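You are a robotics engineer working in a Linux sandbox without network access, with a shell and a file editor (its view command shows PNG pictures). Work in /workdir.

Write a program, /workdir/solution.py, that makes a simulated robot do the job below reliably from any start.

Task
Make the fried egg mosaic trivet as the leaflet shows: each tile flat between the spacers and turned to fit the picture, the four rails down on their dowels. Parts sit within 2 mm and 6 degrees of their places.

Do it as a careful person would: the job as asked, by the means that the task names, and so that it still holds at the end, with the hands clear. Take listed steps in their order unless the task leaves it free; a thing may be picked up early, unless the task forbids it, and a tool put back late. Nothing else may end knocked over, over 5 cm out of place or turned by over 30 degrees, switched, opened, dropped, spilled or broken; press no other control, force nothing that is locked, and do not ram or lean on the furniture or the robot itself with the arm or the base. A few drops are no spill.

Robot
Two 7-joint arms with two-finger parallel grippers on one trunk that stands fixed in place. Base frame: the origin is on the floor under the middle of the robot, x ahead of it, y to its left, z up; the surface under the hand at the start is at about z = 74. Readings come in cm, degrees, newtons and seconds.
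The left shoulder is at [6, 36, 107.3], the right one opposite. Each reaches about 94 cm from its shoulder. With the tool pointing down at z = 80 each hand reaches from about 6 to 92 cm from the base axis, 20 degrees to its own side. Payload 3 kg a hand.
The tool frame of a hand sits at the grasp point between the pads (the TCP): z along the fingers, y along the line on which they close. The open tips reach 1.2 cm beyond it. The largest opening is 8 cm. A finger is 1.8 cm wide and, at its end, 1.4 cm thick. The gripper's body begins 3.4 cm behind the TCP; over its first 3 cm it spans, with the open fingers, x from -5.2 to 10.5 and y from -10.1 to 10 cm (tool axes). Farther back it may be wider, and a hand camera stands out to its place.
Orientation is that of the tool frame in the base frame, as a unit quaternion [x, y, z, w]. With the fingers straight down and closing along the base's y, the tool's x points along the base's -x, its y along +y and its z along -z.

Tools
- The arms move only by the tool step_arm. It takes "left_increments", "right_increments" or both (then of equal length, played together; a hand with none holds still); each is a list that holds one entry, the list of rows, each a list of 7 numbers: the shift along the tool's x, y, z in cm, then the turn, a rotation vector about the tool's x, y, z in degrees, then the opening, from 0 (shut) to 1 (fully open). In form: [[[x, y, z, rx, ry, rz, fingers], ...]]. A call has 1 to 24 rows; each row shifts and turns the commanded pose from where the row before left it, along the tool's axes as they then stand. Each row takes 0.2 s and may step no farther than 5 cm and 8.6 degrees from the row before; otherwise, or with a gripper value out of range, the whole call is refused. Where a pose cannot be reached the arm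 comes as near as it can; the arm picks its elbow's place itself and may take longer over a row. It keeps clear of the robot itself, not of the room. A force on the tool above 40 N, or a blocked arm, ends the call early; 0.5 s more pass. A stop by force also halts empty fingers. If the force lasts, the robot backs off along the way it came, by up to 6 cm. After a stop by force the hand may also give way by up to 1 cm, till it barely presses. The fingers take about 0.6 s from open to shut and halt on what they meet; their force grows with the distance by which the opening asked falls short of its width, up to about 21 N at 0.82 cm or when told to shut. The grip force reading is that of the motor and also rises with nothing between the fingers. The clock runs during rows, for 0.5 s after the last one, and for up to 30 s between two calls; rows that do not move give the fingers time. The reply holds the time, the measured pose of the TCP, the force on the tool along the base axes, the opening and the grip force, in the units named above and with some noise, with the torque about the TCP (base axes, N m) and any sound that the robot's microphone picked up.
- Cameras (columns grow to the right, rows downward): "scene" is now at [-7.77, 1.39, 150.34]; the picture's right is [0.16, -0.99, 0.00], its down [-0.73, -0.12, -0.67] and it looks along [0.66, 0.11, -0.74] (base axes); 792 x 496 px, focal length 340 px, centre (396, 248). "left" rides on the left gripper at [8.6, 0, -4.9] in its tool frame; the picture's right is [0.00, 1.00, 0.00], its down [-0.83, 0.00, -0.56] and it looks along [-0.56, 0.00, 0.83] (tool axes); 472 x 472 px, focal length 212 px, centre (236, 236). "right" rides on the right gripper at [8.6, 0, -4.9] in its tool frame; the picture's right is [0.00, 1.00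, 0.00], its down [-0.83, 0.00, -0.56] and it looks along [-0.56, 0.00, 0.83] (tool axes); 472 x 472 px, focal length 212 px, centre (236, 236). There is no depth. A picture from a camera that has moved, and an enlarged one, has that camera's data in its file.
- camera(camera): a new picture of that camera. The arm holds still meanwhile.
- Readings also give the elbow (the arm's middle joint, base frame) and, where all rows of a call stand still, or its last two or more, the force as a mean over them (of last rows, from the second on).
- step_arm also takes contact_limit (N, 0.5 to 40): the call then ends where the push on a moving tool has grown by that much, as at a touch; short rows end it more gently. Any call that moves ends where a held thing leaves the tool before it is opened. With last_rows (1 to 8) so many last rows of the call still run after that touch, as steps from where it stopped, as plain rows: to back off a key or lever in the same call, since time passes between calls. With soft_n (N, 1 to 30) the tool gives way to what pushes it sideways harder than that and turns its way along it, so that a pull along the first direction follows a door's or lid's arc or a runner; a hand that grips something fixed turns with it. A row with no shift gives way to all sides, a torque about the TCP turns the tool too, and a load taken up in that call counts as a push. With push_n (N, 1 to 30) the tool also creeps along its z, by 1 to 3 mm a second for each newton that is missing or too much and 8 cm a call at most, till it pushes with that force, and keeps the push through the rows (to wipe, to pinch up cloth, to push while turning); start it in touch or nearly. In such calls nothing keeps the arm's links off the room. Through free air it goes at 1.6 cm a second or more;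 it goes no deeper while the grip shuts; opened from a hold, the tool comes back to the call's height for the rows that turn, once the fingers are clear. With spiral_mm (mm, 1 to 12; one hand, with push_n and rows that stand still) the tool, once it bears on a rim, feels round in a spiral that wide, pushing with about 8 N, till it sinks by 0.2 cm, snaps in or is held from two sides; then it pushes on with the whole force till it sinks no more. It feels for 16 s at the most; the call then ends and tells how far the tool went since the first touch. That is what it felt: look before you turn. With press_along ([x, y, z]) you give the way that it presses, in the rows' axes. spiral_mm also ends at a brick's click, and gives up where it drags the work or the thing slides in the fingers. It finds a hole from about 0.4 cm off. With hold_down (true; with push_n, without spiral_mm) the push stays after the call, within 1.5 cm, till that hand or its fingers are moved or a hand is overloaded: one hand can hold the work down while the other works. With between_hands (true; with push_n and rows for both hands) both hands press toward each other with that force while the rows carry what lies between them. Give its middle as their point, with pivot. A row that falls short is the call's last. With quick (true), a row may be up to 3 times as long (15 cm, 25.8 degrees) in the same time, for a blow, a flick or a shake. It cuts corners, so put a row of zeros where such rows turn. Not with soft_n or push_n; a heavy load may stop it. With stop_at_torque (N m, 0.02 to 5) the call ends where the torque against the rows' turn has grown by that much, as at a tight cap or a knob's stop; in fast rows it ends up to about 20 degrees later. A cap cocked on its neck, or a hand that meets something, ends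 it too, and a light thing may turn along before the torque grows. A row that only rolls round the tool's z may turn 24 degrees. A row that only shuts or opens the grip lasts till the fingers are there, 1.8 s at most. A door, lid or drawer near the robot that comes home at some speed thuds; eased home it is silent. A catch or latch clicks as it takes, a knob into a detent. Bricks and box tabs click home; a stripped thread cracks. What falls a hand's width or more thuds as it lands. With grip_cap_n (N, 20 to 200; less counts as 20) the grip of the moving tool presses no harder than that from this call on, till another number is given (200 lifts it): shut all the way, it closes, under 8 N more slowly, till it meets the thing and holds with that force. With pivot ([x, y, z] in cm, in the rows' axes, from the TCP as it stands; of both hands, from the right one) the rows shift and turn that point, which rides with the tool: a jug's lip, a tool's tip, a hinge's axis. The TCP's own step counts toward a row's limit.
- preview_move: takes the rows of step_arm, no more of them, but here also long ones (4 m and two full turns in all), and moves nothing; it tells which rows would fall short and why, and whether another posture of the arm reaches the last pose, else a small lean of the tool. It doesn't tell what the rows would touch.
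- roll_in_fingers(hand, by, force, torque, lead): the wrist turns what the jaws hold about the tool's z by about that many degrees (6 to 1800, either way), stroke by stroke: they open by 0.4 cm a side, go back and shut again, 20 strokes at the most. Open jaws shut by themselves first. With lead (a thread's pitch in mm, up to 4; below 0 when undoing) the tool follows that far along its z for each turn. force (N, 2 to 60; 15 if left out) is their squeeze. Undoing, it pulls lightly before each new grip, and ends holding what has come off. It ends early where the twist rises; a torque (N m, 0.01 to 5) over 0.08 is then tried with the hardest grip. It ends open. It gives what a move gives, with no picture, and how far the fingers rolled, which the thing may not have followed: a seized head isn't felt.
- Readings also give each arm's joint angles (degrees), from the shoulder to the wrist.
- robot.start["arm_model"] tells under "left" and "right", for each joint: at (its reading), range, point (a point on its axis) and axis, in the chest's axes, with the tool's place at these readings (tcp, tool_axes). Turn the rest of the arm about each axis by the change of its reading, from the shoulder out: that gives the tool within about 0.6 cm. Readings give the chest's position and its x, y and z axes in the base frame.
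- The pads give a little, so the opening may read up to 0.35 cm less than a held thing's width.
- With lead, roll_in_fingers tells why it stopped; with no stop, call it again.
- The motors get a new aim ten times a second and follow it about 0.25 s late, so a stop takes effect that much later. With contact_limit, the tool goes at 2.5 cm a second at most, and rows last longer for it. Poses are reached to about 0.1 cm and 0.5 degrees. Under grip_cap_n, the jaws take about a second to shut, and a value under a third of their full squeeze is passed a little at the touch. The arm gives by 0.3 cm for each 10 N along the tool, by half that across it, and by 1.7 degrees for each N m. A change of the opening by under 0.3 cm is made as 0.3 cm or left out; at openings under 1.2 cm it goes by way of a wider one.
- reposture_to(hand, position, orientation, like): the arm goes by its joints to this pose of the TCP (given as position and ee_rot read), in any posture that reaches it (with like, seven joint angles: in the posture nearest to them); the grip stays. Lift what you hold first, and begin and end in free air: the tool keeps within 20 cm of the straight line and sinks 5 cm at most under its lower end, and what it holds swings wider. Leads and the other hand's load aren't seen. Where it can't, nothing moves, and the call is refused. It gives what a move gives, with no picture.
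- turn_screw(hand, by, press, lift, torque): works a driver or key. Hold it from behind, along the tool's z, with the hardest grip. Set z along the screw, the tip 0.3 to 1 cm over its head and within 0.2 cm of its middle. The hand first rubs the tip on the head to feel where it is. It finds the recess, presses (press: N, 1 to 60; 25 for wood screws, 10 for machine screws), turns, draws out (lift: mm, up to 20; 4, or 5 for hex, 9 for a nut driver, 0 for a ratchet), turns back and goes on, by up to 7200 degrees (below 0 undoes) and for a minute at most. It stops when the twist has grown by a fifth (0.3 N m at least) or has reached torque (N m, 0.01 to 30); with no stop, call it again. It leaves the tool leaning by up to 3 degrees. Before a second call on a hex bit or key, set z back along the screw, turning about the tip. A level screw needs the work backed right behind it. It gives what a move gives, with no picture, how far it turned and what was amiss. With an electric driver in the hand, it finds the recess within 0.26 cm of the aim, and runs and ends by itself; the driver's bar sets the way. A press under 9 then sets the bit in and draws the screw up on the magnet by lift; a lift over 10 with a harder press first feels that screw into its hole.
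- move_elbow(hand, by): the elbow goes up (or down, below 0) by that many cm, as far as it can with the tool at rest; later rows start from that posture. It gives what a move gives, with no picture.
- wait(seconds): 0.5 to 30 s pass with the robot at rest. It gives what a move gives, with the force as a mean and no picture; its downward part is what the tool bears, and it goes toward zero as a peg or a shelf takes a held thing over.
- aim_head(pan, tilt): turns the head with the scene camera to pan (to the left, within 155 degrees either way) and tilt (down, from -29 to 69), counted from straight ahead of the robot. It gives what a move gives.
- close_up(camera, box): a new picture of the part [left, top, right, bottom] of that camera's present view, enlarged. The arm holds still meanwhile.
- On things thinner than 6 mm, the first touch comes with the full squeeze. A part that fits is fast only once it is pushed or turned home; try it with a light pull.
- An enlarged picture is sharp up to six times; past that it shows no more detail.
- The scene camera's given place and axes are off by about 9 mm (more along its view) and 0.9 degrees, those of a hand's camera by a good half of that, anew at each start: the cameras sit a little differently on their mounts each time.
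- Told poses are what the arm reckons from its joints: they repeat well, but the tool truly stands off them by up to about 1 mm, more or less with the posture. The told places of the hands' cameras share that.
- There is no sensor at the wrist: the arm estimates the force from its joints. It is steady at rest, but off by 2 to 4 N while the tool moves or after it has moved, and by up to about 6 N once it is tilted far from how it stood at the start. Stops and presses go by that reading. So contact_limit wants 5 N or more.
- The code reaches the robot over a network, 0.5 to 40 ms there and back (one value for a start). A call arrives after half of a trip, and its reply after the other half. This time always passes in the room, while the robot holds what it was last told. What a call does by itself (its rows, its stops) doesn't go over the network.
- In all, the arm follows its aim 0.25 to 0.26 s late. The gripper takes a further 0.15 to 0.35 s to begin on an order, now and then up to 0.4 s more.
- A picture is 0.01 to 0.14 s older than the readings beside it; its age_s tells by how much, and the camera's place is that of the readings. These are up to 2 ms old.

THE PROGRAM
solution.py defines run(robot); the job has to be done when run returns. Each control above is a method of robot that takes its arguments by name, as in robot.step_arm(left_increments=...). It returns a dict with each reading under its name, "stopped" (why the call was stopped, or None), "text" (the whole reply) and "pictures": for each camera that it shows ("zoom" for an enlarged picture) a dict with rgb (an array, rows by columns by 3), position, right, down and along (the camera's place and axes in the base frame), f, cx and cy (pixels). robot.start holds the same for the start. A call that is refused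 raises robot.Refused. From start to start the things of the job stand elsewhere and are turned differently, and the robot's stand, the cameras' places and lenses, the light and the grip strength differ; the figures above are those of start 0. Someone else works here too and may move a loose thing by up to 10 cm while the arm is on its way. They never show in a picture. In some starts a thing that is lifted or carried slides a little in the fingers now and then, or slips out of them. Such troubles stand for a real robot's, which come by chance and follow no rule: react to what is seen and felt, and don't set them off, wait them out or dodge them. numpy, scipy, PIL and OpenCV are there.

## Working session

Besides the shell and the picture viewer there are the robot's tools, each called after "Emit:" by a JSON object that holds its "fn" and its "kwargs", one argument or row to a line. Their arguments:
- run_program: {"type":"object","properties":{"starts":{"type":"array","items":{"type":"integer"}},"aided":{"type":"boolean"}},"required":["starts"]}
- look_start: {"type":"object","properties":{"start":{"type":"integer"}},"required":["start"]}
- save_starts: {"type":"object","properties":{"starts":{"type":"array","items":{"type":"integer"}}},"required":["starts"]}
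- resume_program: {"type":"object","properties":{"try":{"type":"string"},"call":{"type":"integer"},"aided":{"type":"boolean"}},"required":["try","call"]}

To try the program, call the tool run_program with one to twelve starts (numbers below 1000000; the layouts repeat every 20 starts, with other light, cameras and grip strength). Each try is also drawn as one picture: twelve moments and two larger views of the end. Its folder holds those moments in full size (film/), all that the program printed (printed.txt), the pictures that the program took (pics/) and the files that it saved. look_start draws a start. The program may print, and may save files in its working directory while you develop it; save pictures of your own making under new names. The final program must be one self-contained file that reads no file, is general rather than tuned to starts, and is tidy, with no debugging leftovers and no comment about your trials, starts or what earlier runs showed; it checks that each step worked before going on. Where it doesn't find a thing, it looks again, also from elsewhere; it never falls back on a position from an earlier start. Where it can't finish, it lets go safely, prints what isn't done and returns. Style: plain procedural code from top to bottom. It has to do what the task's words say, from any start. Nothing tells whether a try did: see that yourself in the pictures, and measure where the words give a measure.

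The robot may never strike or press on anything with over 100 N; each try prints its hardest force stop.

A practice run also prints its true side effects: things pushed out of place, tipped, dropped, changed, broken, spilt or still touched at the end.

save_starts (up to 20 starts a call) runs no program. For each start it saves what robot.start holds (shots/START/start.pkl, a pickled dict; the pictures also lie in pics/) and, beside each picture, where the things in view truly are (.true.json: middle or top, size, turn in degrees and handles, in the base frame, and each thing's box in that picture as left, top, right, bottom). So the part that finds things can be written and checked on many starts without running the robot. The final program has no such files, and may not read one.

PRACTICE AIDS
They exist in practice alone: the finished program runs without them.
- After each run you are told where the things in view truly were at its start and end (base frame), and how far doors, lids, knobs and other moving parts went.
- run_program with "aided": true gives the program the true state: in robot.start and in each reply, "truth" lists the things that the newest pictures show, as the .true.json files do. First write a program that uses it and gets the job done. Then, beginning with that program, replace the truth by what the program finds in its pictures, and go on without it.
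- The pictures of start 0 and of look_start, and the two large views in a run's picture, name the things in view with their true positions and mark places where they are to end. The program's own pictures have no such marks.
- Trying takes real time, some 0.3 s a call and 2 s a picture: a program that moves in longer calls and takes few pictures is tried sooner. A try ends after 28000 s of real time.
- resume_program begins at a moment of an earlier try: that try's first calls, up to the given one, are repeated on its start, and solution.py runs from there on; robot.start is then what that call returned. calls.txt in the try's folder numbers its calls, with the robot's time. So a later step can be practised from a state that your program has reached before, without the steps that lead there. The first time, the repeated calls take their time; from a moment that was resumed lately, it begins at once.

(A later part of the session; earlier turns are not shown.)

View /workdir/tmp/a.png

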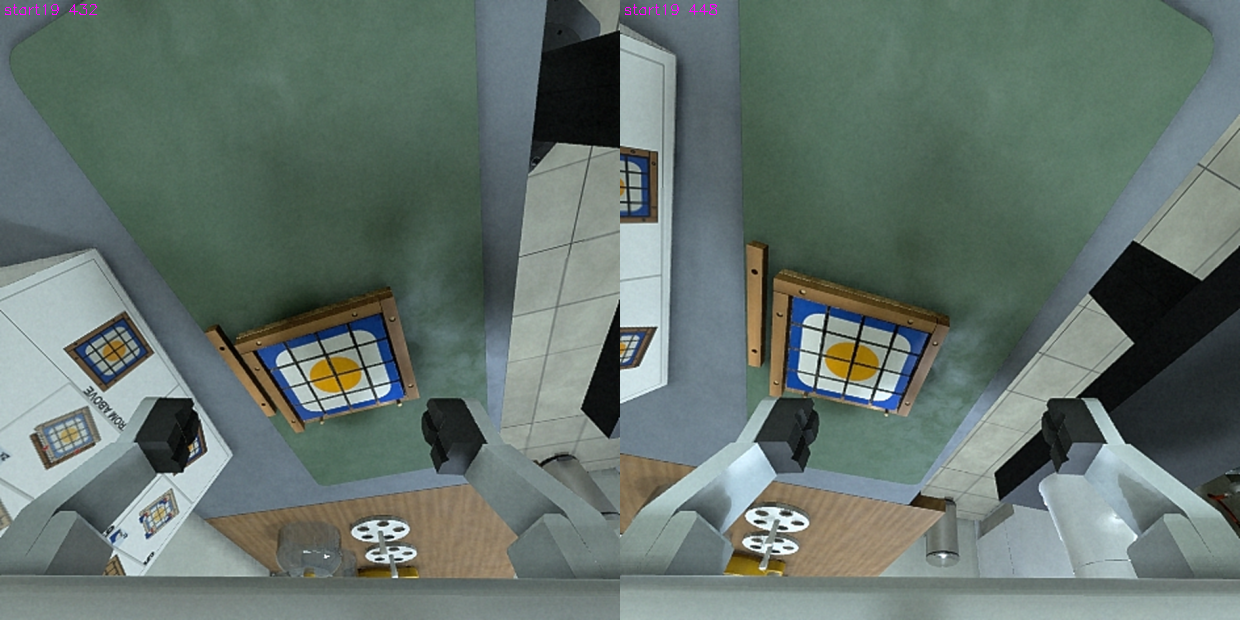

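```bash
cd /workdir && wc -l src/*.py && cat src/a_head.py && cat src/e_plan.py
```

```text
  314 src/a_head.py
  341 src/b_vision.py
  164 src/c_arms.py
  337 src/d_look.py
  265 src/e_plan.py
  354 src/f_work.py
 1775 total
"""Build the fried egg mosaic trivet in the order of its leaflet.

Lengths are in cm, in the robot's axes, with heights counted from the top of the base's plate.
A pose is a 4 x 4 matrix. The frame of the base, of a tile and of a rail has its origin in the
middle of the top face, with z up; a rail's x runs along it.
"""
from itertools import product

import cv2
import numpy as np
from scipy.ndimage import gaussian_filter1d, maximum_filter
from scipy.optimize import least_squares
from scipy.spatial.transform import Rotation

# The kit.
PLATE_HALF = 9.77
PLATE_THICK = 1.0
MAT_Z = -1.2
MAT_HALF = np.array([17.5, 36.5])
MAT_SHIFT = -2.5
TABLE_Z = -1.4
PITCH = 4.0
SPACER_PROFILE = np.array([[0.145, 0.0], [0.145, 0.18], [0.04, 0.35]])
RAIL_LINE = 9.0
RAIL_SHIFT = 0.8
DOWEL_APART = 12.0
DOWEL_RADIUS = 0.3
DOWEL_HEIGHT = 1.1
HOLE_RADIUS = 0.35
TILE = np.array([3.6, 3.6, 0.9])
RAIL = np.array([17.9, 1.5, 1.3])
SIZE = {"yolk": TILE, "edge": TILE, "corner": TILE, "rail": RAIL}
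TILE_KINDS = ("yolk", "edge", "corner")
TILE_ROUNDING = (0.008, 0.045)
ARC_RADIUS = {"yolk": 3.2, "corner": 2.3}
STRIPE_FROM = 0.5
LEAFLET_LEAN = np.radians(30.0)
LEAFLET_HALF = 24.0

# The robot.
HANDS = ("left", "right")
SIDE = {"left": 1.0, "right": -1.0}
SHOULDER = np.array([6.0, 36.0, 107.3])
WRIST_REACH = 71.9
WRIST_BEHIND_TCP = 20.7
WRIST_BESIDE_TCP = 8.8
ROLL_MIDDLE = -45.0
ROLL_HALF_RANGE = 164.0
TIP = 1.25
FINGER_HALF_WIDTH = 0.9
FINGER_THICK = 1.4
FULL_OPENING = 8.0
HAND_HULL = np.array([(x, y, z) for z in (-3.4, -7.0) for x, half in ((-5.2, 4), (-3.2, 10.1), (3.2, 10.1), (10.5, 2.5))
                      for y in (-half, half)])

# The way of working.
PLATE_Z_GUESS = 76.0
GRIP_DEPTH = {"yolk": 0.48, "edge": 0.48, "corner": 0.48, "rail": 0.7}
FINGER_GAP = 0.5
LOOK_HEIGHT = 5.0
CARRY_Z = 1.8
TOUCH_N = 6.0
PRESS_N = (10.0, 25.0)
ROLL_WAY = (0.9, 2.8)
EASY_COST = 7.0
RELAY_COST = 3.0
PLAN_STEP = 0.2
SLIDES = list(product((0, 0.4, -0.4, 0.8, -0.8, 1.3, -1.3), (0, 0.25), (0, 6, -6)))

# Mixes of red, green and blue that fall across an edge, from the named colour outward.
FALLS = {
    "white": (0.35, 0.0, 0.65),
    "yellow": (0.4, 0.4, -0.8),
    "blue": (-0.7, 0.0, 0.7),
    "wood": (1.2, -1.2, 0.0),
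    "spacer": (-0.7, 0.0, 0.7),
    "hole": (-0.6, -0.4, 0.0),
    "any": (0.0, 0.0, 0.0),
}


# ---------------------------------------------------------------- poses

def pose_at(x=0.0, y=0.0, z=0.0, yaw=0.0):
    """A level pose, turned by yaw degrees about the vertical."""
    c, s = np.cos(np.radians(yaw)), np.sin(np.radians(yaw))
    return np.array([[c, -s, 0, x], [s, c, 0, y], [0, 0, 1, z], [0, 0, 0, 1.0]])


def pose_of(shift, turn=(0.0, 0.0, 0.0)):
    """The pose with this shift and this rotation vector (degrees)."""
    pose = np.eye(4)
    pose[:3, :3] = cv2.Rodrigues(np.radians(np.asarray(turn, float)))[0]
    pose[:3, 3] = shift
    return pose


def six_of(pose):
    """Shift and rotation vector (degrees) of a pose."""
    return np.r_[pose[:3, 3], Rotation.from_matrix(pose[:3, :3]).as_rotvec(degrees=True)]


def inverse(pose):
    result = np.eye(4)
    result[:3, :3] = pose[:3, :3].T
    result[:3, 3] = -pose[:3, :3].T @ pose[:3, 3]
    return result


def apply(pose, points):
    return np.asarray(points, float) @ pose[:3, :3].T + pose[:3, 3]


def yaw_of(pose):
    return np.degrees(np.arctan2(pose[1, 0], pose[0, 0]))


def tilt_of(pose):
    return np.degrees(np.arccos(np.clip(abs(pose[2, 2]), 0, 1)))


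def levelled(pose, z):
    return pose_at(pose[0, 3], pose[1, 3], z, yaw_of(pose))


def raised(pose, by):
    return pose_at(z=by) @ pose


def apart(a, b):
    """Horizontal distance between two poses."""
    return float(np.hypot(*(a[:2, 3] - b[:2, 3])))


def wrap(angle, period=360.0):
    return (angle + period / 2) % period - period / 2


def grid_of(xs, ys, z=0.0):
    x, y = np.meshgrid(xs, ys, indexing="ij")
    return np.stack([x, y, np.full(x.shape, float(z))], -1)


POINTING_DOWN = pose_of((0, 0, 0), (0, 180, 0))


# ---------------------------------------------------------------- the kit's model

def leaflet_steps():
    """The slots of each step of the leaflet; the robot faces the base's near side."""
    def slot(name, kind, x, y, yaw, quarter):
        local = pose_at(yaw=90 * quarter) @ pose_at(x, y, SIZE[kind][2], yaw)
        return {"name": name, "kind": kind, "local": local, "filled": False}

    sides = {"left": 0, "near": 1, "right": 2, "far": 3}
    corners = {"far left": 0, "near left": 1, "near right": 2, "far right": 3}
    inner, outer = PITCH / 2, 1.5 * PITCH

    def edges(*names):
        return [slot(f"{name} edge tile {n + 1}", "edge", x, outer, 0, sides[name])
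                for name in names for n, x in enumerate((-inner, inner))]

    def rails(*names):
        return [slot(f"{name} rail", "rail", -RAIL_SHIFT, RAIL_LINE, 0, sides[name])
                for name in names]

    return [
        [slot(f"{name} yolk tile", "yolk", inner, inner, 0, k) for name, k in corners.items()],
        edges("far", "left"),
        edges("near", "right"),
        [slot(f"{name} corner tile", "corner", outer, outer, 0, k) for name, k in corners.items()],
        rails("near", "right"),
        rails("far", "left"),
    ]


DOWELS = np.array([apply(pose_at(yaw=90 * k), (end * DOWEL_APART / 2 - RAIL_SHIFT, RAIL_LINE, 0))
                   for k in range(4) for end in (-1, 1)])


def paint_depth(kind, points):
    """How far points of a tile's face lie inside its coloured part (below 0: in the white)."""
    if kind == "edge":
        return points[..., 1] - STRIPE_FROM
    radius = np.hypot(points[..., 0] + TILE[0] / 2, points[..., 1] + TILE[1] / 2)
    return (ARC_RADIUS[kind] - radius) * (1 if kind == "yolk" else -1)


def paint_of(kind):
    return "yellow" if kind == "yolk" else "blue"


def edge_samples(points, outward, colours, weight=1.0):
    """Rows of: point, level direction across the edge, colour mix that falls that way, weight."""
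    rows = np.empty((len(points), 10))
    rows[:, :3], rows[:, 3:6], rows[:, 9] = points, outward, weight
    rows[:, 6:9] = FALLS[colours] if isinstance(colours, str) else [FALLS[c] for c in colours]
    return rows


def moved_samples(pose, rows, weight=1.0):
    return np.c_[apply(pose, rows[:, :3]), rows[:, 3:6] @ pose[:3, :3].T, rows[:, 6:9],
                 rows[:, 9] * weight]


def circle_samples(centre, radius, colour, angles, inward=False):
    across = np.c_[np.cos(angles), np.sin(angles), np.zeros(len(angles))]
    return edge_samples(np.asarray(centre) + radius * across, -across if inward else across, colour)


def tile_edges(kind):
    """The rim of a tile's face and the border of its paint."""
    half = TILE[0] / 2
    rim = grid_of([half - TILE_ROUNDING[0]], np.linspace(-1.6, 1.6, 17), -TILE_ROUNDING[1])[0]
    rows = []
    for k in range(4):
        turn = pose_at(yaw=90 * k)
        points = apply(turn, rim)
        points = points[np.abs(paint_depth(kind, points)) > 0.15]
        colours = np.where(paint_depth(kind, points) > 0, paint_of(kind), "white")
        rows.append(edge_samples(points, turn[:3, 0], colours))
    if kind == "edge":
        border = grid_of(np.linspace(-1.6, 1.6, 21), [STRIPE_FROM])[:, 0]
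        rows.append(edge_samples(border, (0, -1, 0), "blue"))
    else:
        rows.append(circle_samples((-half, -half, 0), ARC_RADIUS[kind], paint_of(kind),
                                   np.linspace(0.1, np.pi / 2 - 0.1, 21), kind == "corner"))
    return np.vstack(rows)


def rail_edges(width, holes):
    """The rim of a face of a rail and, if it has them, its two holes."""
    rows = []
    for end in (-1, 1):
        side = grid_of(np.linspace(-8.6, 8.6, 36), [end * width / 2])[:, 0]
        rows.append(edge_samples(side, (0, end, 0), "any", 0.6))
        tip = grid_of([end * RAIL[0] / 2], np.linspace(-1, 1, 8) * (width / 2 - 0.2))[0]
        rows.append(edge_samples(tip, (end, 0, 0), "any"))
        if holes:
            rows.append(circle_samples((end * DOWEL_APART / 2, 0, 0), HOLE_RADIUS, "hole",
                                       np.arange(24) * np.pi / 12))
    return np.vstack(rows)


PART_EDGES = {"rail": rail_edges(RAIL[1], True), "rail on its side": rail_edges(RAIL[2], False),
              **{kind: tile_edges(kind) for kind in TILE_KINDS}}


def lower_edges(kind, eye):
    """The lower edges of those sides of a tile that face the eye squarely."""
    half = TILE[0] / 2
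    edge = grid_of([half - TILE_ROUNDING[0]], np.linspace(-1.6, 1.6, 17), TILE_ROUNDING[1] - TILE[2])[0]
    turns = [pose_at(yaw=90 * k) for k in range(4) if kind in TILE_KINDS]
    return np.vstack([np.zeros((0, 10))] + [edge_samples(apply(turn, edge), turn[:3, 0], "any")
                                            for turn in turns if eye @ turn[:3, 0] > 2 * half])


def base_edges(eye, spacers):
    """The outline of the plate and, if asked for, of the spacers, as seen from this point."""
    rows = []
    cells = np.concatenate([(k - 1.5) * PITCH + np.linspace(-1.3, 1.3, 6) for k in range(4)])
    for k in range(4):
        turn = pose_at(yaw=90 * k)
        ahead, _, height = apply(inverse(turn), eye)
        faces_eye = ahead > PLATE_HALF
        outline = grid_of([PLATE_HALF], np.linspace(-9.5, 9.5, 48), -PLATE_THICK * faces_eye)[0]
        side = [edge_samples(outline, (1, 0, 0), "wood", 0.4 if faces_eye else 1.0)]
        for line in np.arange(-2, 3) * PITCH if spacers else ():
            slopes = (line + SPACER_PROFILE[:, 0] - ahead) / (height - SPACER_PROFILE[:, 1])
            out, z = SPACER_PROFILE[np.argmax(slopes)]
            side.append(edge_samples(grid_of([line + out], cells, z)[0], (1, 0, 0), "spacer"))
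        rows.append(moved_samples(turn, np.vstack(side)))
    return np.vstack(rows)


def top_points(kind, pose):
    length, width = SIZE[kind][:2]
    return apply(pose, grid_of(np.linspace(-length / 2, length / 2, int(length / 0.5) + 2),
                               np.linspace(-width / 2, width / 2, int(width / 0.5) + 2)).reshape(-1, 3))


def part_box(kind, pose, margin=0.0):
    """A box is its pose, its low corner and its high corner."""
    size = SIZE[kind]
    return pose, size * (-0.5, -0.5, -1) - margin, size * (0.5, 0.5, 0) + margin


DOWEL_BOXES = [(pose_at(*dowel), (DOWEL_RADIUS + 0.08) * np.array([-1, -1, 0]),
                np.array([DOWEL_RADIUS, DOWEL_RADIUS, DOWEL_HEIGHT]) + 0.08) for dowel in DOWELS]


def hand_boxes(tool, opening):
    """The gripper's body and the tip and shank of each finger."""
    boxes = [(tool, np.array([-5.2, -10.1, -12.0]), np.array([3.3, 10.1, -3.25]))]
    for side in (tool, tool @ pose_at(yaw=180)):
        pad = opening / 2
        boxes.append((side, np.array([-1.0, pad - 0.03, -0.9]), np.array([1.0, pad + 1.55, TIP + 0.05])))
        boxes.append((side, np.array([-1.2, pad + 0.3, -3.4]), np.array([1.2, pad + 2.9, -0.3])))
    return boxes


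def hidden(eye, points, boxes):
    """Which points have one of the boxes between them and the eye."""
    result = np.zeros(points.shape[:-1], bool)
    for pose, low, high in boxes:
        back = inverse(pose)
        start = apply(back, eye)
        ray = apply(back, points) - start
        ray[np.abs(ray) < 1e-9] = 1e-9
        a, b = (low - start) / ray, (high - start) / ray
        enter, leave = np.minimum(a, b).max(-1), np.maximum(a, b).min(-1)
        result |= (enter < leave) & (enter < 0.999) & (leave > 0)
    return result


# ---------------------------------------------------------------- planning

def opening_for(kind):
    return SIZE[kind][1] + 2 * FINGER_GAP


def grips_for(kind, for_slot):
    """Poses of the tool in a part's frame, with their costs.

    A grip for a slot is shallow, since the fingers are too thick to go between two tiles.
    """
    rail = kind == "rail"
    offsets = np.arange(-7.5, 7.6, 1.5) if rail else (0.0, -0.7, 0.7)
    pitches = (0, -10, 10, -20, 20) if not for_slot else (0, -10, 10) if rail else (0,)
    rolls = (0, -6, 6, -10, 10, -13, 13) if rail and not for_slot else (0,)
    grips = []
    for turn, offset, pitch, roll in product(range(0, 360, 180 if rail else 90), offsets, pitches, rolls):
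        dip = (FINGER_HALF_WIDTH * abs(pitch) + (opening_for(kind) / 2 + FINGER_THICK) * abs(roll)) / 57.3
        cost = abs(offset) * (0.5 if rail else 1.5) + 0.3 * abs(pitch) + 0.3 * abs(roll)
        cost += 1.5 * max(0.0, abs(offset) - 3) * for_slot
        depths = {GRIP_DEPTH[kind]: 0} if for_slot else {SIZE[kind][2] - 0.2 - dip: 0}
        if not for_slot and not pitch and not roll:
            depths.update({GRIP_DEPTH[kind]: 1, 0.25: 6})
        for depth, weakness in depths.items():
            tip = pose_at(yaw=turn) @ pose_of((offset, 0, -depth), (roll, pitch, 0))
            grips.append((tip @ pose_at(z=TIP) @ POINTING_DOWN, cost + weakness))
    return grips


def dowel_points(base):
    ring = circle_samples((0, 0, DOWEL_HEIGHT), DOWEL_RADIUS, "any", np.arange(8) * np.pi / 4)[:, :3]
    return apply(base, (DOWELS[:, None] + ring).reshape(-1, 3))


def obstacles(job, but=None):
    """Points on the tops of everything on the mat except one part."""
    span = np.linspace(-PLATE_HALF, PLATE_HALF, 36)
    spacers = grid_of(np.arange(-2, 3) * PITCH, np.linspace(-2, 2, 33) * PITCH, SPACER_PROFILE[-1, 1])
    base = [grid.reshape(-1, 3) for grid in (grid_of(span, span), spacers, spacers[..., [1, 0, 2]])]
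    points = [apply(job["base"], np.vstack(base)), dowel_points(job["base"])]
    points += [top_points(slot["kind"], job["base"] @ slot["local"]) for slot in filled_slots(job)]
    points += [top_points(part["kind"], part["pose"]) for part in job["loose"] if part is not but]
    return np.vstack(points)


def finger_room(tool, opening, points):
    """The least distance from the two fingers of the points that stand above their tips."""
    local = apply(inverse(tool), points)
    local = local[local[:, 2] < TIP + 0.1]
    local[:, 1] = np.abs(local[:, 1]) - (opening + FINGER_THICK) / 2
    return outside_by(local, np.array([FINGER_HALF_WIDTH, FINGER_THICK / 2])).min(initial=9.0)


def crowding(tool, kind, points):
    room = finger_room(tool, opening_for(kind), points)
    if room < 0.25 or tip_height(tool, opening_for(kind)) < MAT_Z + 0.1:
        return np.inf
    return 4 * ramp(room, 0.8, 0.25)


def pick_costs(job, hand, part, grips, move=np.eye(4)):
    """For each grip, what it costs to take the part with it, if need be after a move."""
    pose, points = move @ part["pose"], obstacles(job, part)
    points = points[np.linalg.norm(points - pose[:3, 3], axis=1) < SIZE[part["kind"]][0] / 2 + 6]
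    costs = np.array([cost + strain(job, hand, pose @ grip) for grip, cost in grips])
    for n in np.flatnonzero(np.isfinite(costs)):
        costs[n] += crowding(pose @ grips[n][0], part["kind"], points)
    return costs + 0.03 * apart(pose, tool_pose(job, hand))


def slot_costs(job, hand, slot, local, grips):
    """For each grip, what it costs to set a part down at this pose on the base with it."""
    dowels = dowel_points(job["base"])
    others = [top_points(other["kind"], job["base"] @ other["local"]) for other in filled_slots(job)]
    costs = []
    for grip, _ in grips:
        tool, width = job["base"] @ local @ grip, SIZE[slot["kind"]][1]
        on_dowel = slot["kind"] != "rail" and finger_room(tool, width + 0.3, dowels) < 0.2
        on_tile = bool(others) and finger_room(tool, width + 0.1, np.vstack(others)) < 0
        costs.append(strain(job, hand, tool) + 8 * on_dowel + 1.5 * on_tile)
    return np.array(costs)


def ways_in(slot):
    """The poses on the base in which a part fills the slot; a rail fits either way round."""
    return [slot["local"] @ pose_at(yaw=turn) for turn in ((0, 180) if slot["kind"] == "rail" else (0,))]


def cheapest_reachable(job, plans):
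    for plan in sorted(plans, key=lambda plan: plan["cost"])[:12]:
        pick, put = plan["part"]["pose"] @ plan["grip"], plan["goal"] @ plan["grip"]
        make_way_for(job, plan["hand"])
        if is_reachable(job, plan["hand"], [raised(pick, LOOK_HEIGHT), pick, raised(put, 2), put]):
            return plan
    return None


def plan_direct(job, parts, slots):
    """The best way to bring a loose part into one of the slots with one grip, or None."""
    kind = slots[0]["kind"]
    grips, plans = grips_for(kind, True), []
    for hand in HANDS:
        takes = [(part, pick_costs(job, hand, part, grips)) for part in parts]
        puts = [(slot, local, slot_costs(job, hand, slot, local, grips))
                for slot in slots for local in ways_in(slot)]
        for (part, take), (slot, local, put) in product(takes, puts):
            costs = take + put
            plans += [{"hand": hand, "part": part, "grip": grips[n][0], "slot": slot, "local": local,
                       "goal": job["base"] @ local, "cost": costs[n]}
                      for n in np.argsort(costs)[:2] if np.isfinite(costs[n])]
    return cheapest_reachable(job, plans)


def is_on_mat(job, kind, pose):
    points = top_points(kind, pose)
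    return (outside_by(apply(inverse(job["mat"]), points), MAT_HALF).max() < 0
            and leaflet_room(job, points * (1, 1, 0) + (0, 0, MAT_Z)) > 1.5)


def free_places(job, kind, but=None):
    """Poses on the mat beside the base with room for a part and the fingers."""
    points = obstacles(job, but)
    places = []
    for x, y, yaw in product((-14, -10, -6, -2, 2), (-26, -21, -16, -8, 0, 8, 16, 21, 26), range(0, 360, 45)):
        pose = job["base"] @ pose_at(x, y, MAT_Z + SIZE[kind][2], yaw)
        half = SIZE[kind][:2] / 2 + ((1.5, 3.0) if kind == "rail" else (2.4, 2.4))
        if is_on_mat(job, kind, pose) and outside_by(apply(inverse(pose), points), half).min() > 0:
            places.append(pose)
    return places


def plan_relay(job, parts, slots):
    """The best way to bring a loose part to a place from which a hand can fit it, or None."""
    kind = slots[0]["kind"]
    firm, shallow = grips_for(kind, False), grips_for(kind, True)
    puts = {hand: np.min([slot_costs(job, hand, slot, local, shallow)
                          for slot in slots for local in ways_in(slot)], 0) for hand in HANDS}
    onward = []
    for place in free_places(job, kind):
        costs = [cost + put + strain(job, hand, place @ grip) for hand in HANDS
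                 for (grip, cost), put in zip(shallow, puts[hand]) if np.isfinite(put)]
        onward.append((min(costs, default=np.inf) + 0.05 * apart(place, job["base"]), place))
    onward = sorted((entry for entry in onward if np.isfinite(entry[0])), key=lambda entry: entry[0])
    plans = []
    for hand, part in product(HANDS, parts):
        takes = pick_costs(job, hand, part, firm)
        for n in [n for n in np.argsort(takes)[:6] if np.isfinite(takes[n])]:
            costs = [takes[n] + later + strain(job, hand, place @ firm[n][0]) + 0.05 * apart(place, part["pose"])
                     for later, place in onward]
            if np.isfinite(min(costs, default=np.inf)):
                plans.append({"hand": hand, "part": part, "grip": firm[n][0], "slot": None,
                              "goal": onward[np.argmin(costs)][1], "cost": min(costs)})
    return cheapest_reachable(job, plans)


def upright_grips(part):
    """Grips with an upright tool across the more level axis of a leaning part, with their costs."""
    kind, grips = part["kind"], []
    offsets = np.arange(-7.5, 7.6, 1.5) if kind == "rail" else (0.0, -0.7, 0.7, -1.3, 1.3)
    for turn, offset, depth in product(range(0, 360, 180 if kind == "rail" else 90), offsets, (0.6, 0.3, 0.0)):
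        frame = part["pose"] @ pose_at(yaw=turn)
        across = frame[:3, 1]
        middle = apply(frame, (offset, 0, -SIZE[kind][2] / 2))
        tool = upright(middle + (0, 0, TIP - depth), np.degrees(np.arctan2(-across[0], across[1])))
        faces_away = tool[:3, 0] @ frame[:3, 2] < 0
        if abs(across[2]) < 0.55:
            cost = 5 * abs(offset) / SIZE[kind][0] + 10 * abs(across[2]) - 3 * depth + 3 * faces_away
            grips.append((inverse(part["pose"]) @ tool, cost))
    return grips


def plan_rescue(job, parts):
    """The best way to lift a leaning part just as it leans and to let it tip flat on the mat, or None."""
    plans = []
    for hand, part in product(HANDS, [part for part in parts if not lies_on_mat(part)]):
        kind, grips = part["kind"], upright_grips(part)
        lean = inverse(levelled(part["pose"], part["pose"][2, 3])) @ part["pose"]
        lean = raised(lean, -SIZE[kind][2] - top_points(kind, underside(kind, lean))[:, 2].min())
        takes, places = pick_costs(job, hand, part, grips), free_places(job, kind, part)
        for n in [n for n in np.argsort(takes)[:3] if np.isfinite(takes[n])]:
            for place in places:
                cost = (takes[n] + strain(job, hand, place @ lean @ grips[n][0]) + 0.1 * apart(place, part["pose"])
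                        + 0.01 * abs(wrap(yaw_of(place) - yaw_of(part["pose"]))))
                if np.isfinite(cost):
                    plans.append({"hand": hand, "part": part, "grip": grips[n][0], "slot": None,
                                  "goal": place @ lean, "cost": cost})
    return cheapest_reachable(job, plans)


def best_touch(job, hand, poses):
    """The cost and the tool's pose, in a part's frame, for touching its middle at all these poses."""
    here = stance_of(hand, tool_pose(job, hand))[5]
    touches = []
    for yaw, pitch in product(range(0, 360, 90), (0, -10, 10, -20, 20)):
        touch = pose_at(yaw=yaw) @ pose_of((0, 0, 0), (0, pitch, 0)) @ pose_at(z=TIP) @ POINTING_DOWN
        touch = raised(touch, -tip_height(touch, 0.0))
        turn = abs(stance_of(hand, poses[0] @ touch)[5] - here)
        cost = max(strain(job, hand, pose @ touch) for pose in poses)
        touches.append((cost + 0.6 * abs(pitch) + 0.03 * turn, touch))
    return min(touches, key=lambda entry: entry[0])


def plan_clearing(job, parts):
    """The best way to slide a part that cannot be gripped to where it can, or None.

    A rail goes mostly lengthwise, since it would tip over sideways.
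    """
    plans = []
    for part in parts:
        kind, start = part["kind"], levelled(part["pose"], part["pose"][2, 3])
        grips = [(grip, cost) for grip, cost in grips_for(kind, False) if cost < 7]
        points = obstacles(job, part)
        points = apply(inverse(start), points[points[:, 2] > start[2, 3] - SIZE[kind][2] + 0.4])

        def clearance(way):
            return outside_by(points - way, SIZE[kind][:2] / 2).min(initial=9.0)

        headings = (0, 30, 150, 180, 210, 330) if kind == "rail" else range(0, 360, 45)
        for heading, length in product(headings, (1.5, 3, 5, 8, 12)):
            way = apply(pose_at(yaw=heading), (length, 0, 0))
            goal = start @ pose_at(*way)
            if min(clearance(way * share) for share in np.linspace(0, 1, 13)) < min(clearance(0), 0.5) - 0.1:
                continue
            if not is_on_mat(job, kind, goal):
                continue
            move = goal @ inverse(start)
            costs = {hand: best_touch(job, hand, [start, goal])[0] for hand in HANDS}
            hand = min(costs, key=costs.get)
            cost = costs[hand] + 0.3 * length + setbacks_at(job, hand, goal)
            if np.isfinite(cost):
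                cost += min(pick_costs(job, other, part, grips, move).min() for other in HANDS)
            if np.isfinite(cost):
                plans.append({"hand": hand, "part": part, "way": [start, goal], "cost": cost})
    return min(plans, key=lambda plan: plan["cost"], default=None)


def plan_roll(job, part):
    """The best way to roll a rail off its side, with the fingers on the front of its top, or None."""
    start = levelled(part["pose"], part["pose"][2, 3])
    points = obstacles(job, part)
    points = points[points[:, 2] > start[2, 3] - RAIL[2] + 0.3]
    plans = []
    for hand, side in product(HANDS, (-1, 1)):
        way = [start @ pose_at(y=side * distance) for distance in ROLL_WAY]
        room = outside_by(apply(inverse(way[1]), points), RAIL[:2] / 2).min(initial=9.0)
        cost = best_touch(job, hand, way)[0] + 8 * ramp(room, 3, -1) + setbacks_at(job, hand, way[1])
        if np.isfinite(cost):
            plans.append({"hand": hand, "part": part, "way": way, "cost": cost})
    return min(plans, key=lambda plan: plan["cost"], default=None)


def plan_next(job, slots):
    """What to do next to fill one of these slots, or None; strays come first."""
    parts = [part for part in job["loose"] if part["kind"] == slots[0]["kind"]]
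    parts = [part for part in parts if not lies_on_mat(part)] or parts
    if parts and parts[0].get("on_side"):
        return plan_roll(job, parts[0])
    direct = plan_direct(job, parts, slots)
    if direct and direct["cost"] < EASY_COST:
        return direct
    relay = plan_relay(job, parts, slots)
    if direct and (not relay or direct["cost"] < relay["cost"] + RELAY_COST):
        return direct
    return relay or plan_rescue(job, parts) or plan_clearing(job, parts)
```

```bash
cd /workdir && cat src/d_look.py
```

```text
# ---------------------------------------------------------------- looking

def hand_view(job, hand, picture):
    arm = job[hand]
    blockers = hand_boxes(tool_pose(job, hand), job["now"][f"{hand}_width"])
    return view_of(picture, arm["plate_z"], arm["mount"], arm["tint"], blockers)


def look(job, hand):
    return hand_view(job, hand, job["robot"].camera(camera=hand)["pictures"][hand])


def look_closely(job, hand, view, points):
    """An enlarged picture of the part of the view that shows these points."""
    size = min(view["rgb"].shape[:2])
    pixels = project(view, points)[0].clip(0, size)
    low, high = pixels.min(0), pixels.max(0)
    half = np.clip((high - low).max() / 2 + 10, size / 12, size / 2)
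    centre = np.clip((low + high) / 2, half, size - half)
    box = [float(value) for value in (*(centre - half), *(centre + half))]
    return hand_view(job, hand, job["robot"].close_up(camera=hand, box=box)["pictures"]["zoom"])


def filled_slots(job):
    return [slot for step in job["steps"] for slot in step if slot["filled"]]


def best_base_fit(job, view, fits):
    """The pose of the best fit, or None if it is poor.

    The grid repeats, so a fit may be whole cells off; the cells beside it are tried as well.
    """
    pose, share = max(fits, key=lambda fit: fit[1])
    while share > 0.55:
        beside = [fit_base(view, pose @ pose_at(*step), filled_slots(job), (0.2, 0.2, 0.1, 0.3, 0.3, 0.5), (0.2, 0.1))
                  for step in ((PITCH, 0), (-PITCH, 0), (0, PITCH), (0, -PITCH))]
        other = max(beside, key=lambda fit: fit[1])
        if other[1] < share + 0.03:
            break
        pose, share = other
    return pose if share > 0.68 else None


def search_base(job, view):
    """The base's pose in a picture, wherever it stands now, or None."""
    def fit(guess):
        return fit_base(view, guess, filled_slots(job), (2, 2, 2, 2, 2, 4),
                        (1.4, 1.0, 0.7, 0.4, 0.25, 0.15, 0.1))

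    fits = [fit(job["base"])]
    if fits[0][1] < 0.8:
        fits += [fit(guess) for guess in spot_bases(view, job["base"][:2, 3], (28, 28))]
    return best_base_fit(job, view, fits)


def track_base(job, view):
    """The base's exact pose in a picture if it is still about where it was, else None."""
    fits = [fit_base(view, job["base"], filled_slots(job), (0.3, 0.3, 0.1, 0.3, 0.3, 1.0), reaches)
            for reaches in ((0.7, 0.4, 0.25, 0.15, 0.1), (0.25, 0.15, 0.1, 0.1))]
    pose = best_base_fit(job, view, fits)
    if pose is not None:
        job["base"] = levelled(pose, 0.0)
    return pose


def locate_base(job, view):
    """The base's exact pose in a picture, even if it has been moved, or None."""
    pose = track_base(job, view)
    if pose is None:
        pose = search_base(job, view)
    if pose is not None:
        job["base"] = levelled(pose, 0.0)
    return pose


def same_pose(kind, a, b, distance, angle):
    period = 180 if kind == "rail" else 360
    return (np.linalg.norm((a - b)[:3, 3]) < distance
            and abs(wrap(yaw_of(a) - yaw_of(b), period)) < angle)


def overlap(a, b, share):
    """Whether the middle of one part lies within this share of the other's size from its middle."""
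    return any(outside_by(apply(inverse(one["pose"]), other["pose"][:3, 3]), SIZE[one["kind"]][:2] * share) < 0
               for one, other in ((a, b), (b, a)))


def lies_on_mat(part):
    """Whether a part lies flat on the mat with its face up; any other loose part is a stray."""
    heights = top_points(part["kind"], part["pose"])[:, 2] - SIZE[part["kind"]][2]
    return np.abs(heights - MAT_Z).max() < 0.35 and not part.get("on_side")


def laid_flat(kind, pose):
    return levelled(pose, MAT_Z + SIZE[kind][2])


def share_in_sight(view, kind, pose):
    return in_sight(view, apply(pose, PART_EDGES[kind][:, :3])).mean()


def confirm_part(view, kind, guess, known):
    """A part on the mat as fitted to the picture, or None if the picture does not show it there."""
    pose, share = fit_part([view], kind, laid_flat(kind, guess), (0.5, 0.5, 0.03, 0.1, 0.1, 6),
                           (0.6, 0.35, 0.2, 0.12))
    face = face_match(view, kind, pose)
    stayed = known and same_pose(kind, pose, guess, 0.5, 5)
    if share < (0.72 if kind == "rail" else 0.5) or face < (0.45 if stayed else 0.75):
        return None
    return {"kind": kind, "pose": pose, "score": share + face}


def update_loose_parts(job, view, centre, half):
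    """Bring the list of the parts on the mat up to date within a square of a picture."""
    def judged(kind, pose, least):
        inside = outside_by(pose[:2, 3] - centre, half) < 0
        clear = not any(overlap({"kind": kind, "pose": pose}, stray, 1.3) for stray in strays)
        return inside and clear and share_in_sight(view, kind, pose) > least

    strays = [part for part in job["loose"] if not lies_on_mat(part)]
    seen = [confirm_part(view, part["kind"], part["pose"], True) for part in job["loose"]
            if judged(part["kind"], part["pose"], 0.5)]
    for kind in SIZE:
        plan = plan_view(view, centre, [half + SIZE[kind][0] / 2 + 1.5] * 2, MAT_Z + SIZE[kind][2], PLAN_STEP)
        plan["wood"] *= outside_by(apply(inverse(job["base"]), plan["points"]), PLATE_HALF) > 0.2
        for pose in spot_parts(plan, kind, 0.55):
            beside_base = outside_by(apply(inverse(job["base"]), pose[:3, 3]), PLATE_HALF) > 0.5
            if beside_base and leaflet_room(job, [pose[:3, 3]]) > 0 and judged(kind, pose, 0.7):
                seen.append(confirm_part(view, kind, pose, False))
    unseen = [part for part in job["loose"] if not judged(part["kind"], part["pose"], 0.9)]
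    job["loose"] = []
    for part in sorted(filter(None, seen), key=lambda part: -part["score"]) + unseen:
        if not lies_on_mat(part) or not any(overlap(other, part, 0.7) for other in job["loose"] if lies_on_mat(other)):
            job["loose"].append(part)


def fit_freely(views, kind, guess, passes=2, on_side=False):
    """A part that may lie at any height and slant, with a score for how well the pictures show it."""
    pose, share = guess, 0.0
    for _ in range(passes):
        if share < 0.85:
            pose, share = fit_part(views, "rail on its side" if on_side else kind, pose,
                                   (1, 1, 1, 3 if on_side else 15, 15, 10), (0.7, 0.5, 0.35, 0.25, 0.15, 0.1))
    face = max(face_match(view, kind, pose) for view in views)
    if kind == "rail":
        holes = any(shows_holes(view, pose) for view in views)
        face *= not holes if on_side else holes or share > 0.75
    return {"kind": kind, "pose": pose, "score": share * face, "views": views, "on_side": on_side}


def is_new_and_possible(job, kind, pose):
    """Whether such a part is on no list yet, and neither floats nor is sunk into what lies under it."""
    if any(np.linalg.norm((pose - other["pose"])[:3, 3]) < 0.7 for other in job["loose"]):
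        return False
    points = top_points(kind, inverse(job["base"]) @ pose @ pose_at(z=-SIZE[kind][2] / 2))
    floor = np.where(outside_by(points, PLATE_HALF - 0.2) < 0, 0.0, MAT_Z)
    for slot in filled_slots(job):
        size = SIZE[slot["kind"]]
        floor[outside_by(apply(inverse(slot["local"]), points), size[:2] / 2 - 0.2) < 0] = size[2]
    return 0.05 < (points[:, 2] - floor).min() < 2.0 and leaflet_room(job, [pose[:3, 3]]) > 0


def spot_stray(job, views, kind, centre):
    """The part of this kind near centre that two pictures agree on, whatever it lies on, or None."""
    def likeliest(parts, count):
        best = []
        for part in sorted(parts, key=lambda part: -part["score"]):
            repeated = any(same_pose(kind, part["pose"], other["pose"], 0.3, 4) for other in best)
            if not repeated and is_new_and_possible(job, kind, part["pose"]):
                best.append(part)
        return best[:count]

    guesses = []
    for view, under in product(views, (MAT_Z, -0.3, 0.5, 1.0)):
        plan = plan_view(view, centre, [8 + SIZE[kind][0] / 2] * 2, under + SIZE[kind][2], PLAN_STEP)
        poses = [pose for pose in spot_parts(plan, kind, 0.45) if is_new_and_possible(job, kind, pose)]
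        guesses += [(view, pose) for pose in poses[:10]]
    for on_side in (False, True) if kind == "rail" else (False,):
        rough = likeliest([fit_freely([view], kind, pose, 2, on_side) for view, pose in guesses], 8)
        best = likeliest([fit_freely(views, kind, part["pose"], 4, on_side) for part in rough], 1)
        if best and best[0]["score"] > (0.8 if on_side else 0.6 if kind == "rail" else 0.45):
            return best[0]
    return None


def within_reach(hand, point, reach=72.0):
    """The point, drawn toward the shoulder if it is farther from it than reach."""
    away = np.r_[point[:2] - shoulder_of(hand)[:2], 0]
    return point - away * max(0.0, 1 - reach / np.linalg.norm(away))


def look_down_on(job, hand, centre, height, turn=0.0):
    """Take the empty hand over a point for a picture, and follow the base in it."""
    make_way_for(job, hand)
    job[hand]["opening"] = FULL_OPENING
    spot = within_reach(hand, np.r_[centre, height], 75.0)
    tool = upright(spot, azimuth(hand, spot) + turn * SIDE[hand])
    too_near = max(0.0, 2.0 - leaflet_room(job, apply(tool, HAND_HULL)))
    rise_to(job, hand, min(height, 12.0))
    travel(job, hand, pose_at(-1.2 * too_near) @ tool)
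    view = look(job, hand)
    near_base = np.hypot(*(centre - job["base"][:2, 3])) < 16
    return view, locate_base(job, view) if near_base else None


def find_stray(job, hand, kind, centre, turns=(0, -60, 50, -130)):
    """Look from several sides for a part that may lie anyhow near centre, and put it on the list."""
    views, found = [], []
    for turn in turns:
        view, _ = look_down_on(job, hand, centre, 16.0 if kind == "rail" else 11.0, turn)
        found += filter(None, [spot_stray(job, [earlier, view], kind, centre) for earlier in views])
        views.append(view)
        if any(part["score"] > 0.8 for part in found):
            break
    if not found:
        update_loose_parts(job, views[0], centre, 16)
        return None
    part = max(found, key=lambda part: part["score"])
    if lies_on_mat(part):
        part["pose"] = laid_flat(kind, part["pose"])
    job["loose"].append(part)
    return part


def missing_parts(job, kind):
    wanted = [slot for step in job["steps"] for slot in step if slot["kind"] == kind and not slot["filled"]]
    return len(wanted) - sum(part["kind"] == kind for part in job["loose"])


def search_mat(job, kind, turn):
    """Look all over the mat and the base, from a new side, until all parts of this kind are found."""
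    job["loose"] = [part for part in job["loose"] if part["kind"] != kind]
    for (x, y), hand in product(((-3, 20), (-10, 2), (0, 34), (8, 4)), HANDS):
        if missing_parts(job, kind) > 0:
            centre = job["base"][:2, 3] + (x, y * SIDE[hand])
            update_loose_parts(job, look_down_on(job, hand, centre, 22.0, turn)[0], centre, 20)
    for hand, (x, y) in product(HANDS, ((-7, 7), (7, 7), (0, 20))):
        if missing_parts(job, kind) > 0:
            find_stray(job, hand, kind, job["base"][:2, 3] + (x, y * SIDE[hand]), (turn, turn + 55))


# ---------------------------------------------------------------- getting ready

def find_base(job):
    """Find the base roughly with the head's camera, looking around if need be."""
    robot, picture = job["robot"], job["now"]["pictures"]["scene"]
    for pan in (None, 0, 25, -25):
        if pan is not None:
            for hand in HANDS:
                park(job, hand)
            robot.aim_head(pan=pan, tilt=48)
            picture = robot.camera(camera="scene")["pictures"]["scene"]
        tint = mat_tint(picture)
        guesses = [] if tint is None else spot_bases(view_of(picture, PLATE_Z_GUESS, tint=tint), (62, 0), (38, 50))
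        if guesses:
            job["base"], job["mat"] = guesses[0], guesses[0] @ pose_at(MAT_SHIFT)
            job["leaflet"] = pose_at(PLATE_HALF + 7, 0, TABLE_Z) @ levelled(guesses[0], 0.0)
            return True
    return False


def survey_poses(job, hand):
    """Poses that show the hand's side of the mat, its middle, and the base from several sides."""
    centre, side = job["base"][:3, 3], SIDE[hand]
    facing = azimuth(hand, centre)
    stands = [(-4, 18, 24, 0), (-7, 2, 24, 0), (0, 0, 16, facing + 45 * side), (0, 0, 15, facing - 50 * side),
              (-2, 0, 18, facing), (0, 0, 20, facing + 20 * side), (0, 0, 20, facing - 30 * side)]
    return [upright(within_reach(hand, centre + (x, y * side, z)), yaw) for x, y, z, yaw in stands]


def feel_plate(job, hand):
    """Touch the floor of a cell with shut fingers; its height by this arm, or None."""
    cell = apply(job["base"], (-PITCH / 2, SIDE[hand] * PITCH / 2, 0))
    above = upright(cell + (0, 0, TIP + 2.0), yaw_of(job["base"]))
    job[hand]["opening"] = 0.0
    if not travel(job, hand, raised(above, 3)) or not shift(job, hand, raised(above, -1.2), 0.3, contact_limit=TOUCH_N):
        rise_to(job, hand, tool_pose(job, hand)[2, 3] + 0.7)
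    touched = not shift(job, hand, raised(tool_pose(job, hand), -3.0), 0.07, contact_limit=TOUCH_N)
    height = tool_pose(job, hand)[2, 3] - TIP
    rise_to(job, hand, height + LOOK_HEIGHT)
    return height if touched else None


def survey(job, hand):
    """Calibrate the hand's camera and height on the base; the pictures taken, or None."""
    arm, views, sightings = job[hand], [], []
    make_way_for(job, hand)
    for pose in survey_poses(job, hand):
        travel(job, hand, pose)
        picture = job["robot"].camera(camera=hand)["pictures"][hand]
        if not views and mat_tint(picture) is not None:
            arm["tint"] = mat_tint(picture)
        views.append(hand_view(job, hand, picture))
        base = search_base(job, views[-1])
        if base is None:
            continue
        sighting = (views[-1]["told"], inverse(views[-1]["camera"]) @ base)
        mount, base, error = solve_mount(sightings + [sighting], levelled(base, 0.0))
        if error > 2.5:
            sightings = []
            continue
        sightings.append(sighting)
        arm["mount"], job["base"] = mount, base
        if len(sightings) >= 4:
            break
    height = feel_plate(job, hand) if len(sightings) >= 3 else None
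    if height is None:
        return None
    near, touched = look(job, hand), job["base"]
    base = track_base(job, near)
    if base is None or apart(base, touched) > 0.6:
        return None
    sightings += [(near["told"], inverse(near["camera"]) @ base)] * 2
    arm["plate_z"] += height
    arm["mount"], job["base"], _ = solve_mount([(raised(told, -height), seen) for told, seen in sightings], job["base"])
    for view in views:
        view["camera"] = raised(view["told"], -height) @ arm["mount"]
    return views


def get_ready(job):
    """Find the base, the leaflet and the loose parts, and calibrate both hands."""
    if not find_base(job):
        return False
    views = []
    for hand in reversed(HANDS):
        taken = survey(job, hand) or survey(job, hand) or survey(job, hand)
        if not taken:
            return False
        views += taken[:2]
    leaflet = spot_leaflet(views, job["base"])
    if leaflet is not None:
        job["leaflet"] = leaflet
    for view in views:
        update_loose_parts(job, view, np.array([job["base"][0, 3], view["camera"][1, 3]]), 22)
    return True
```

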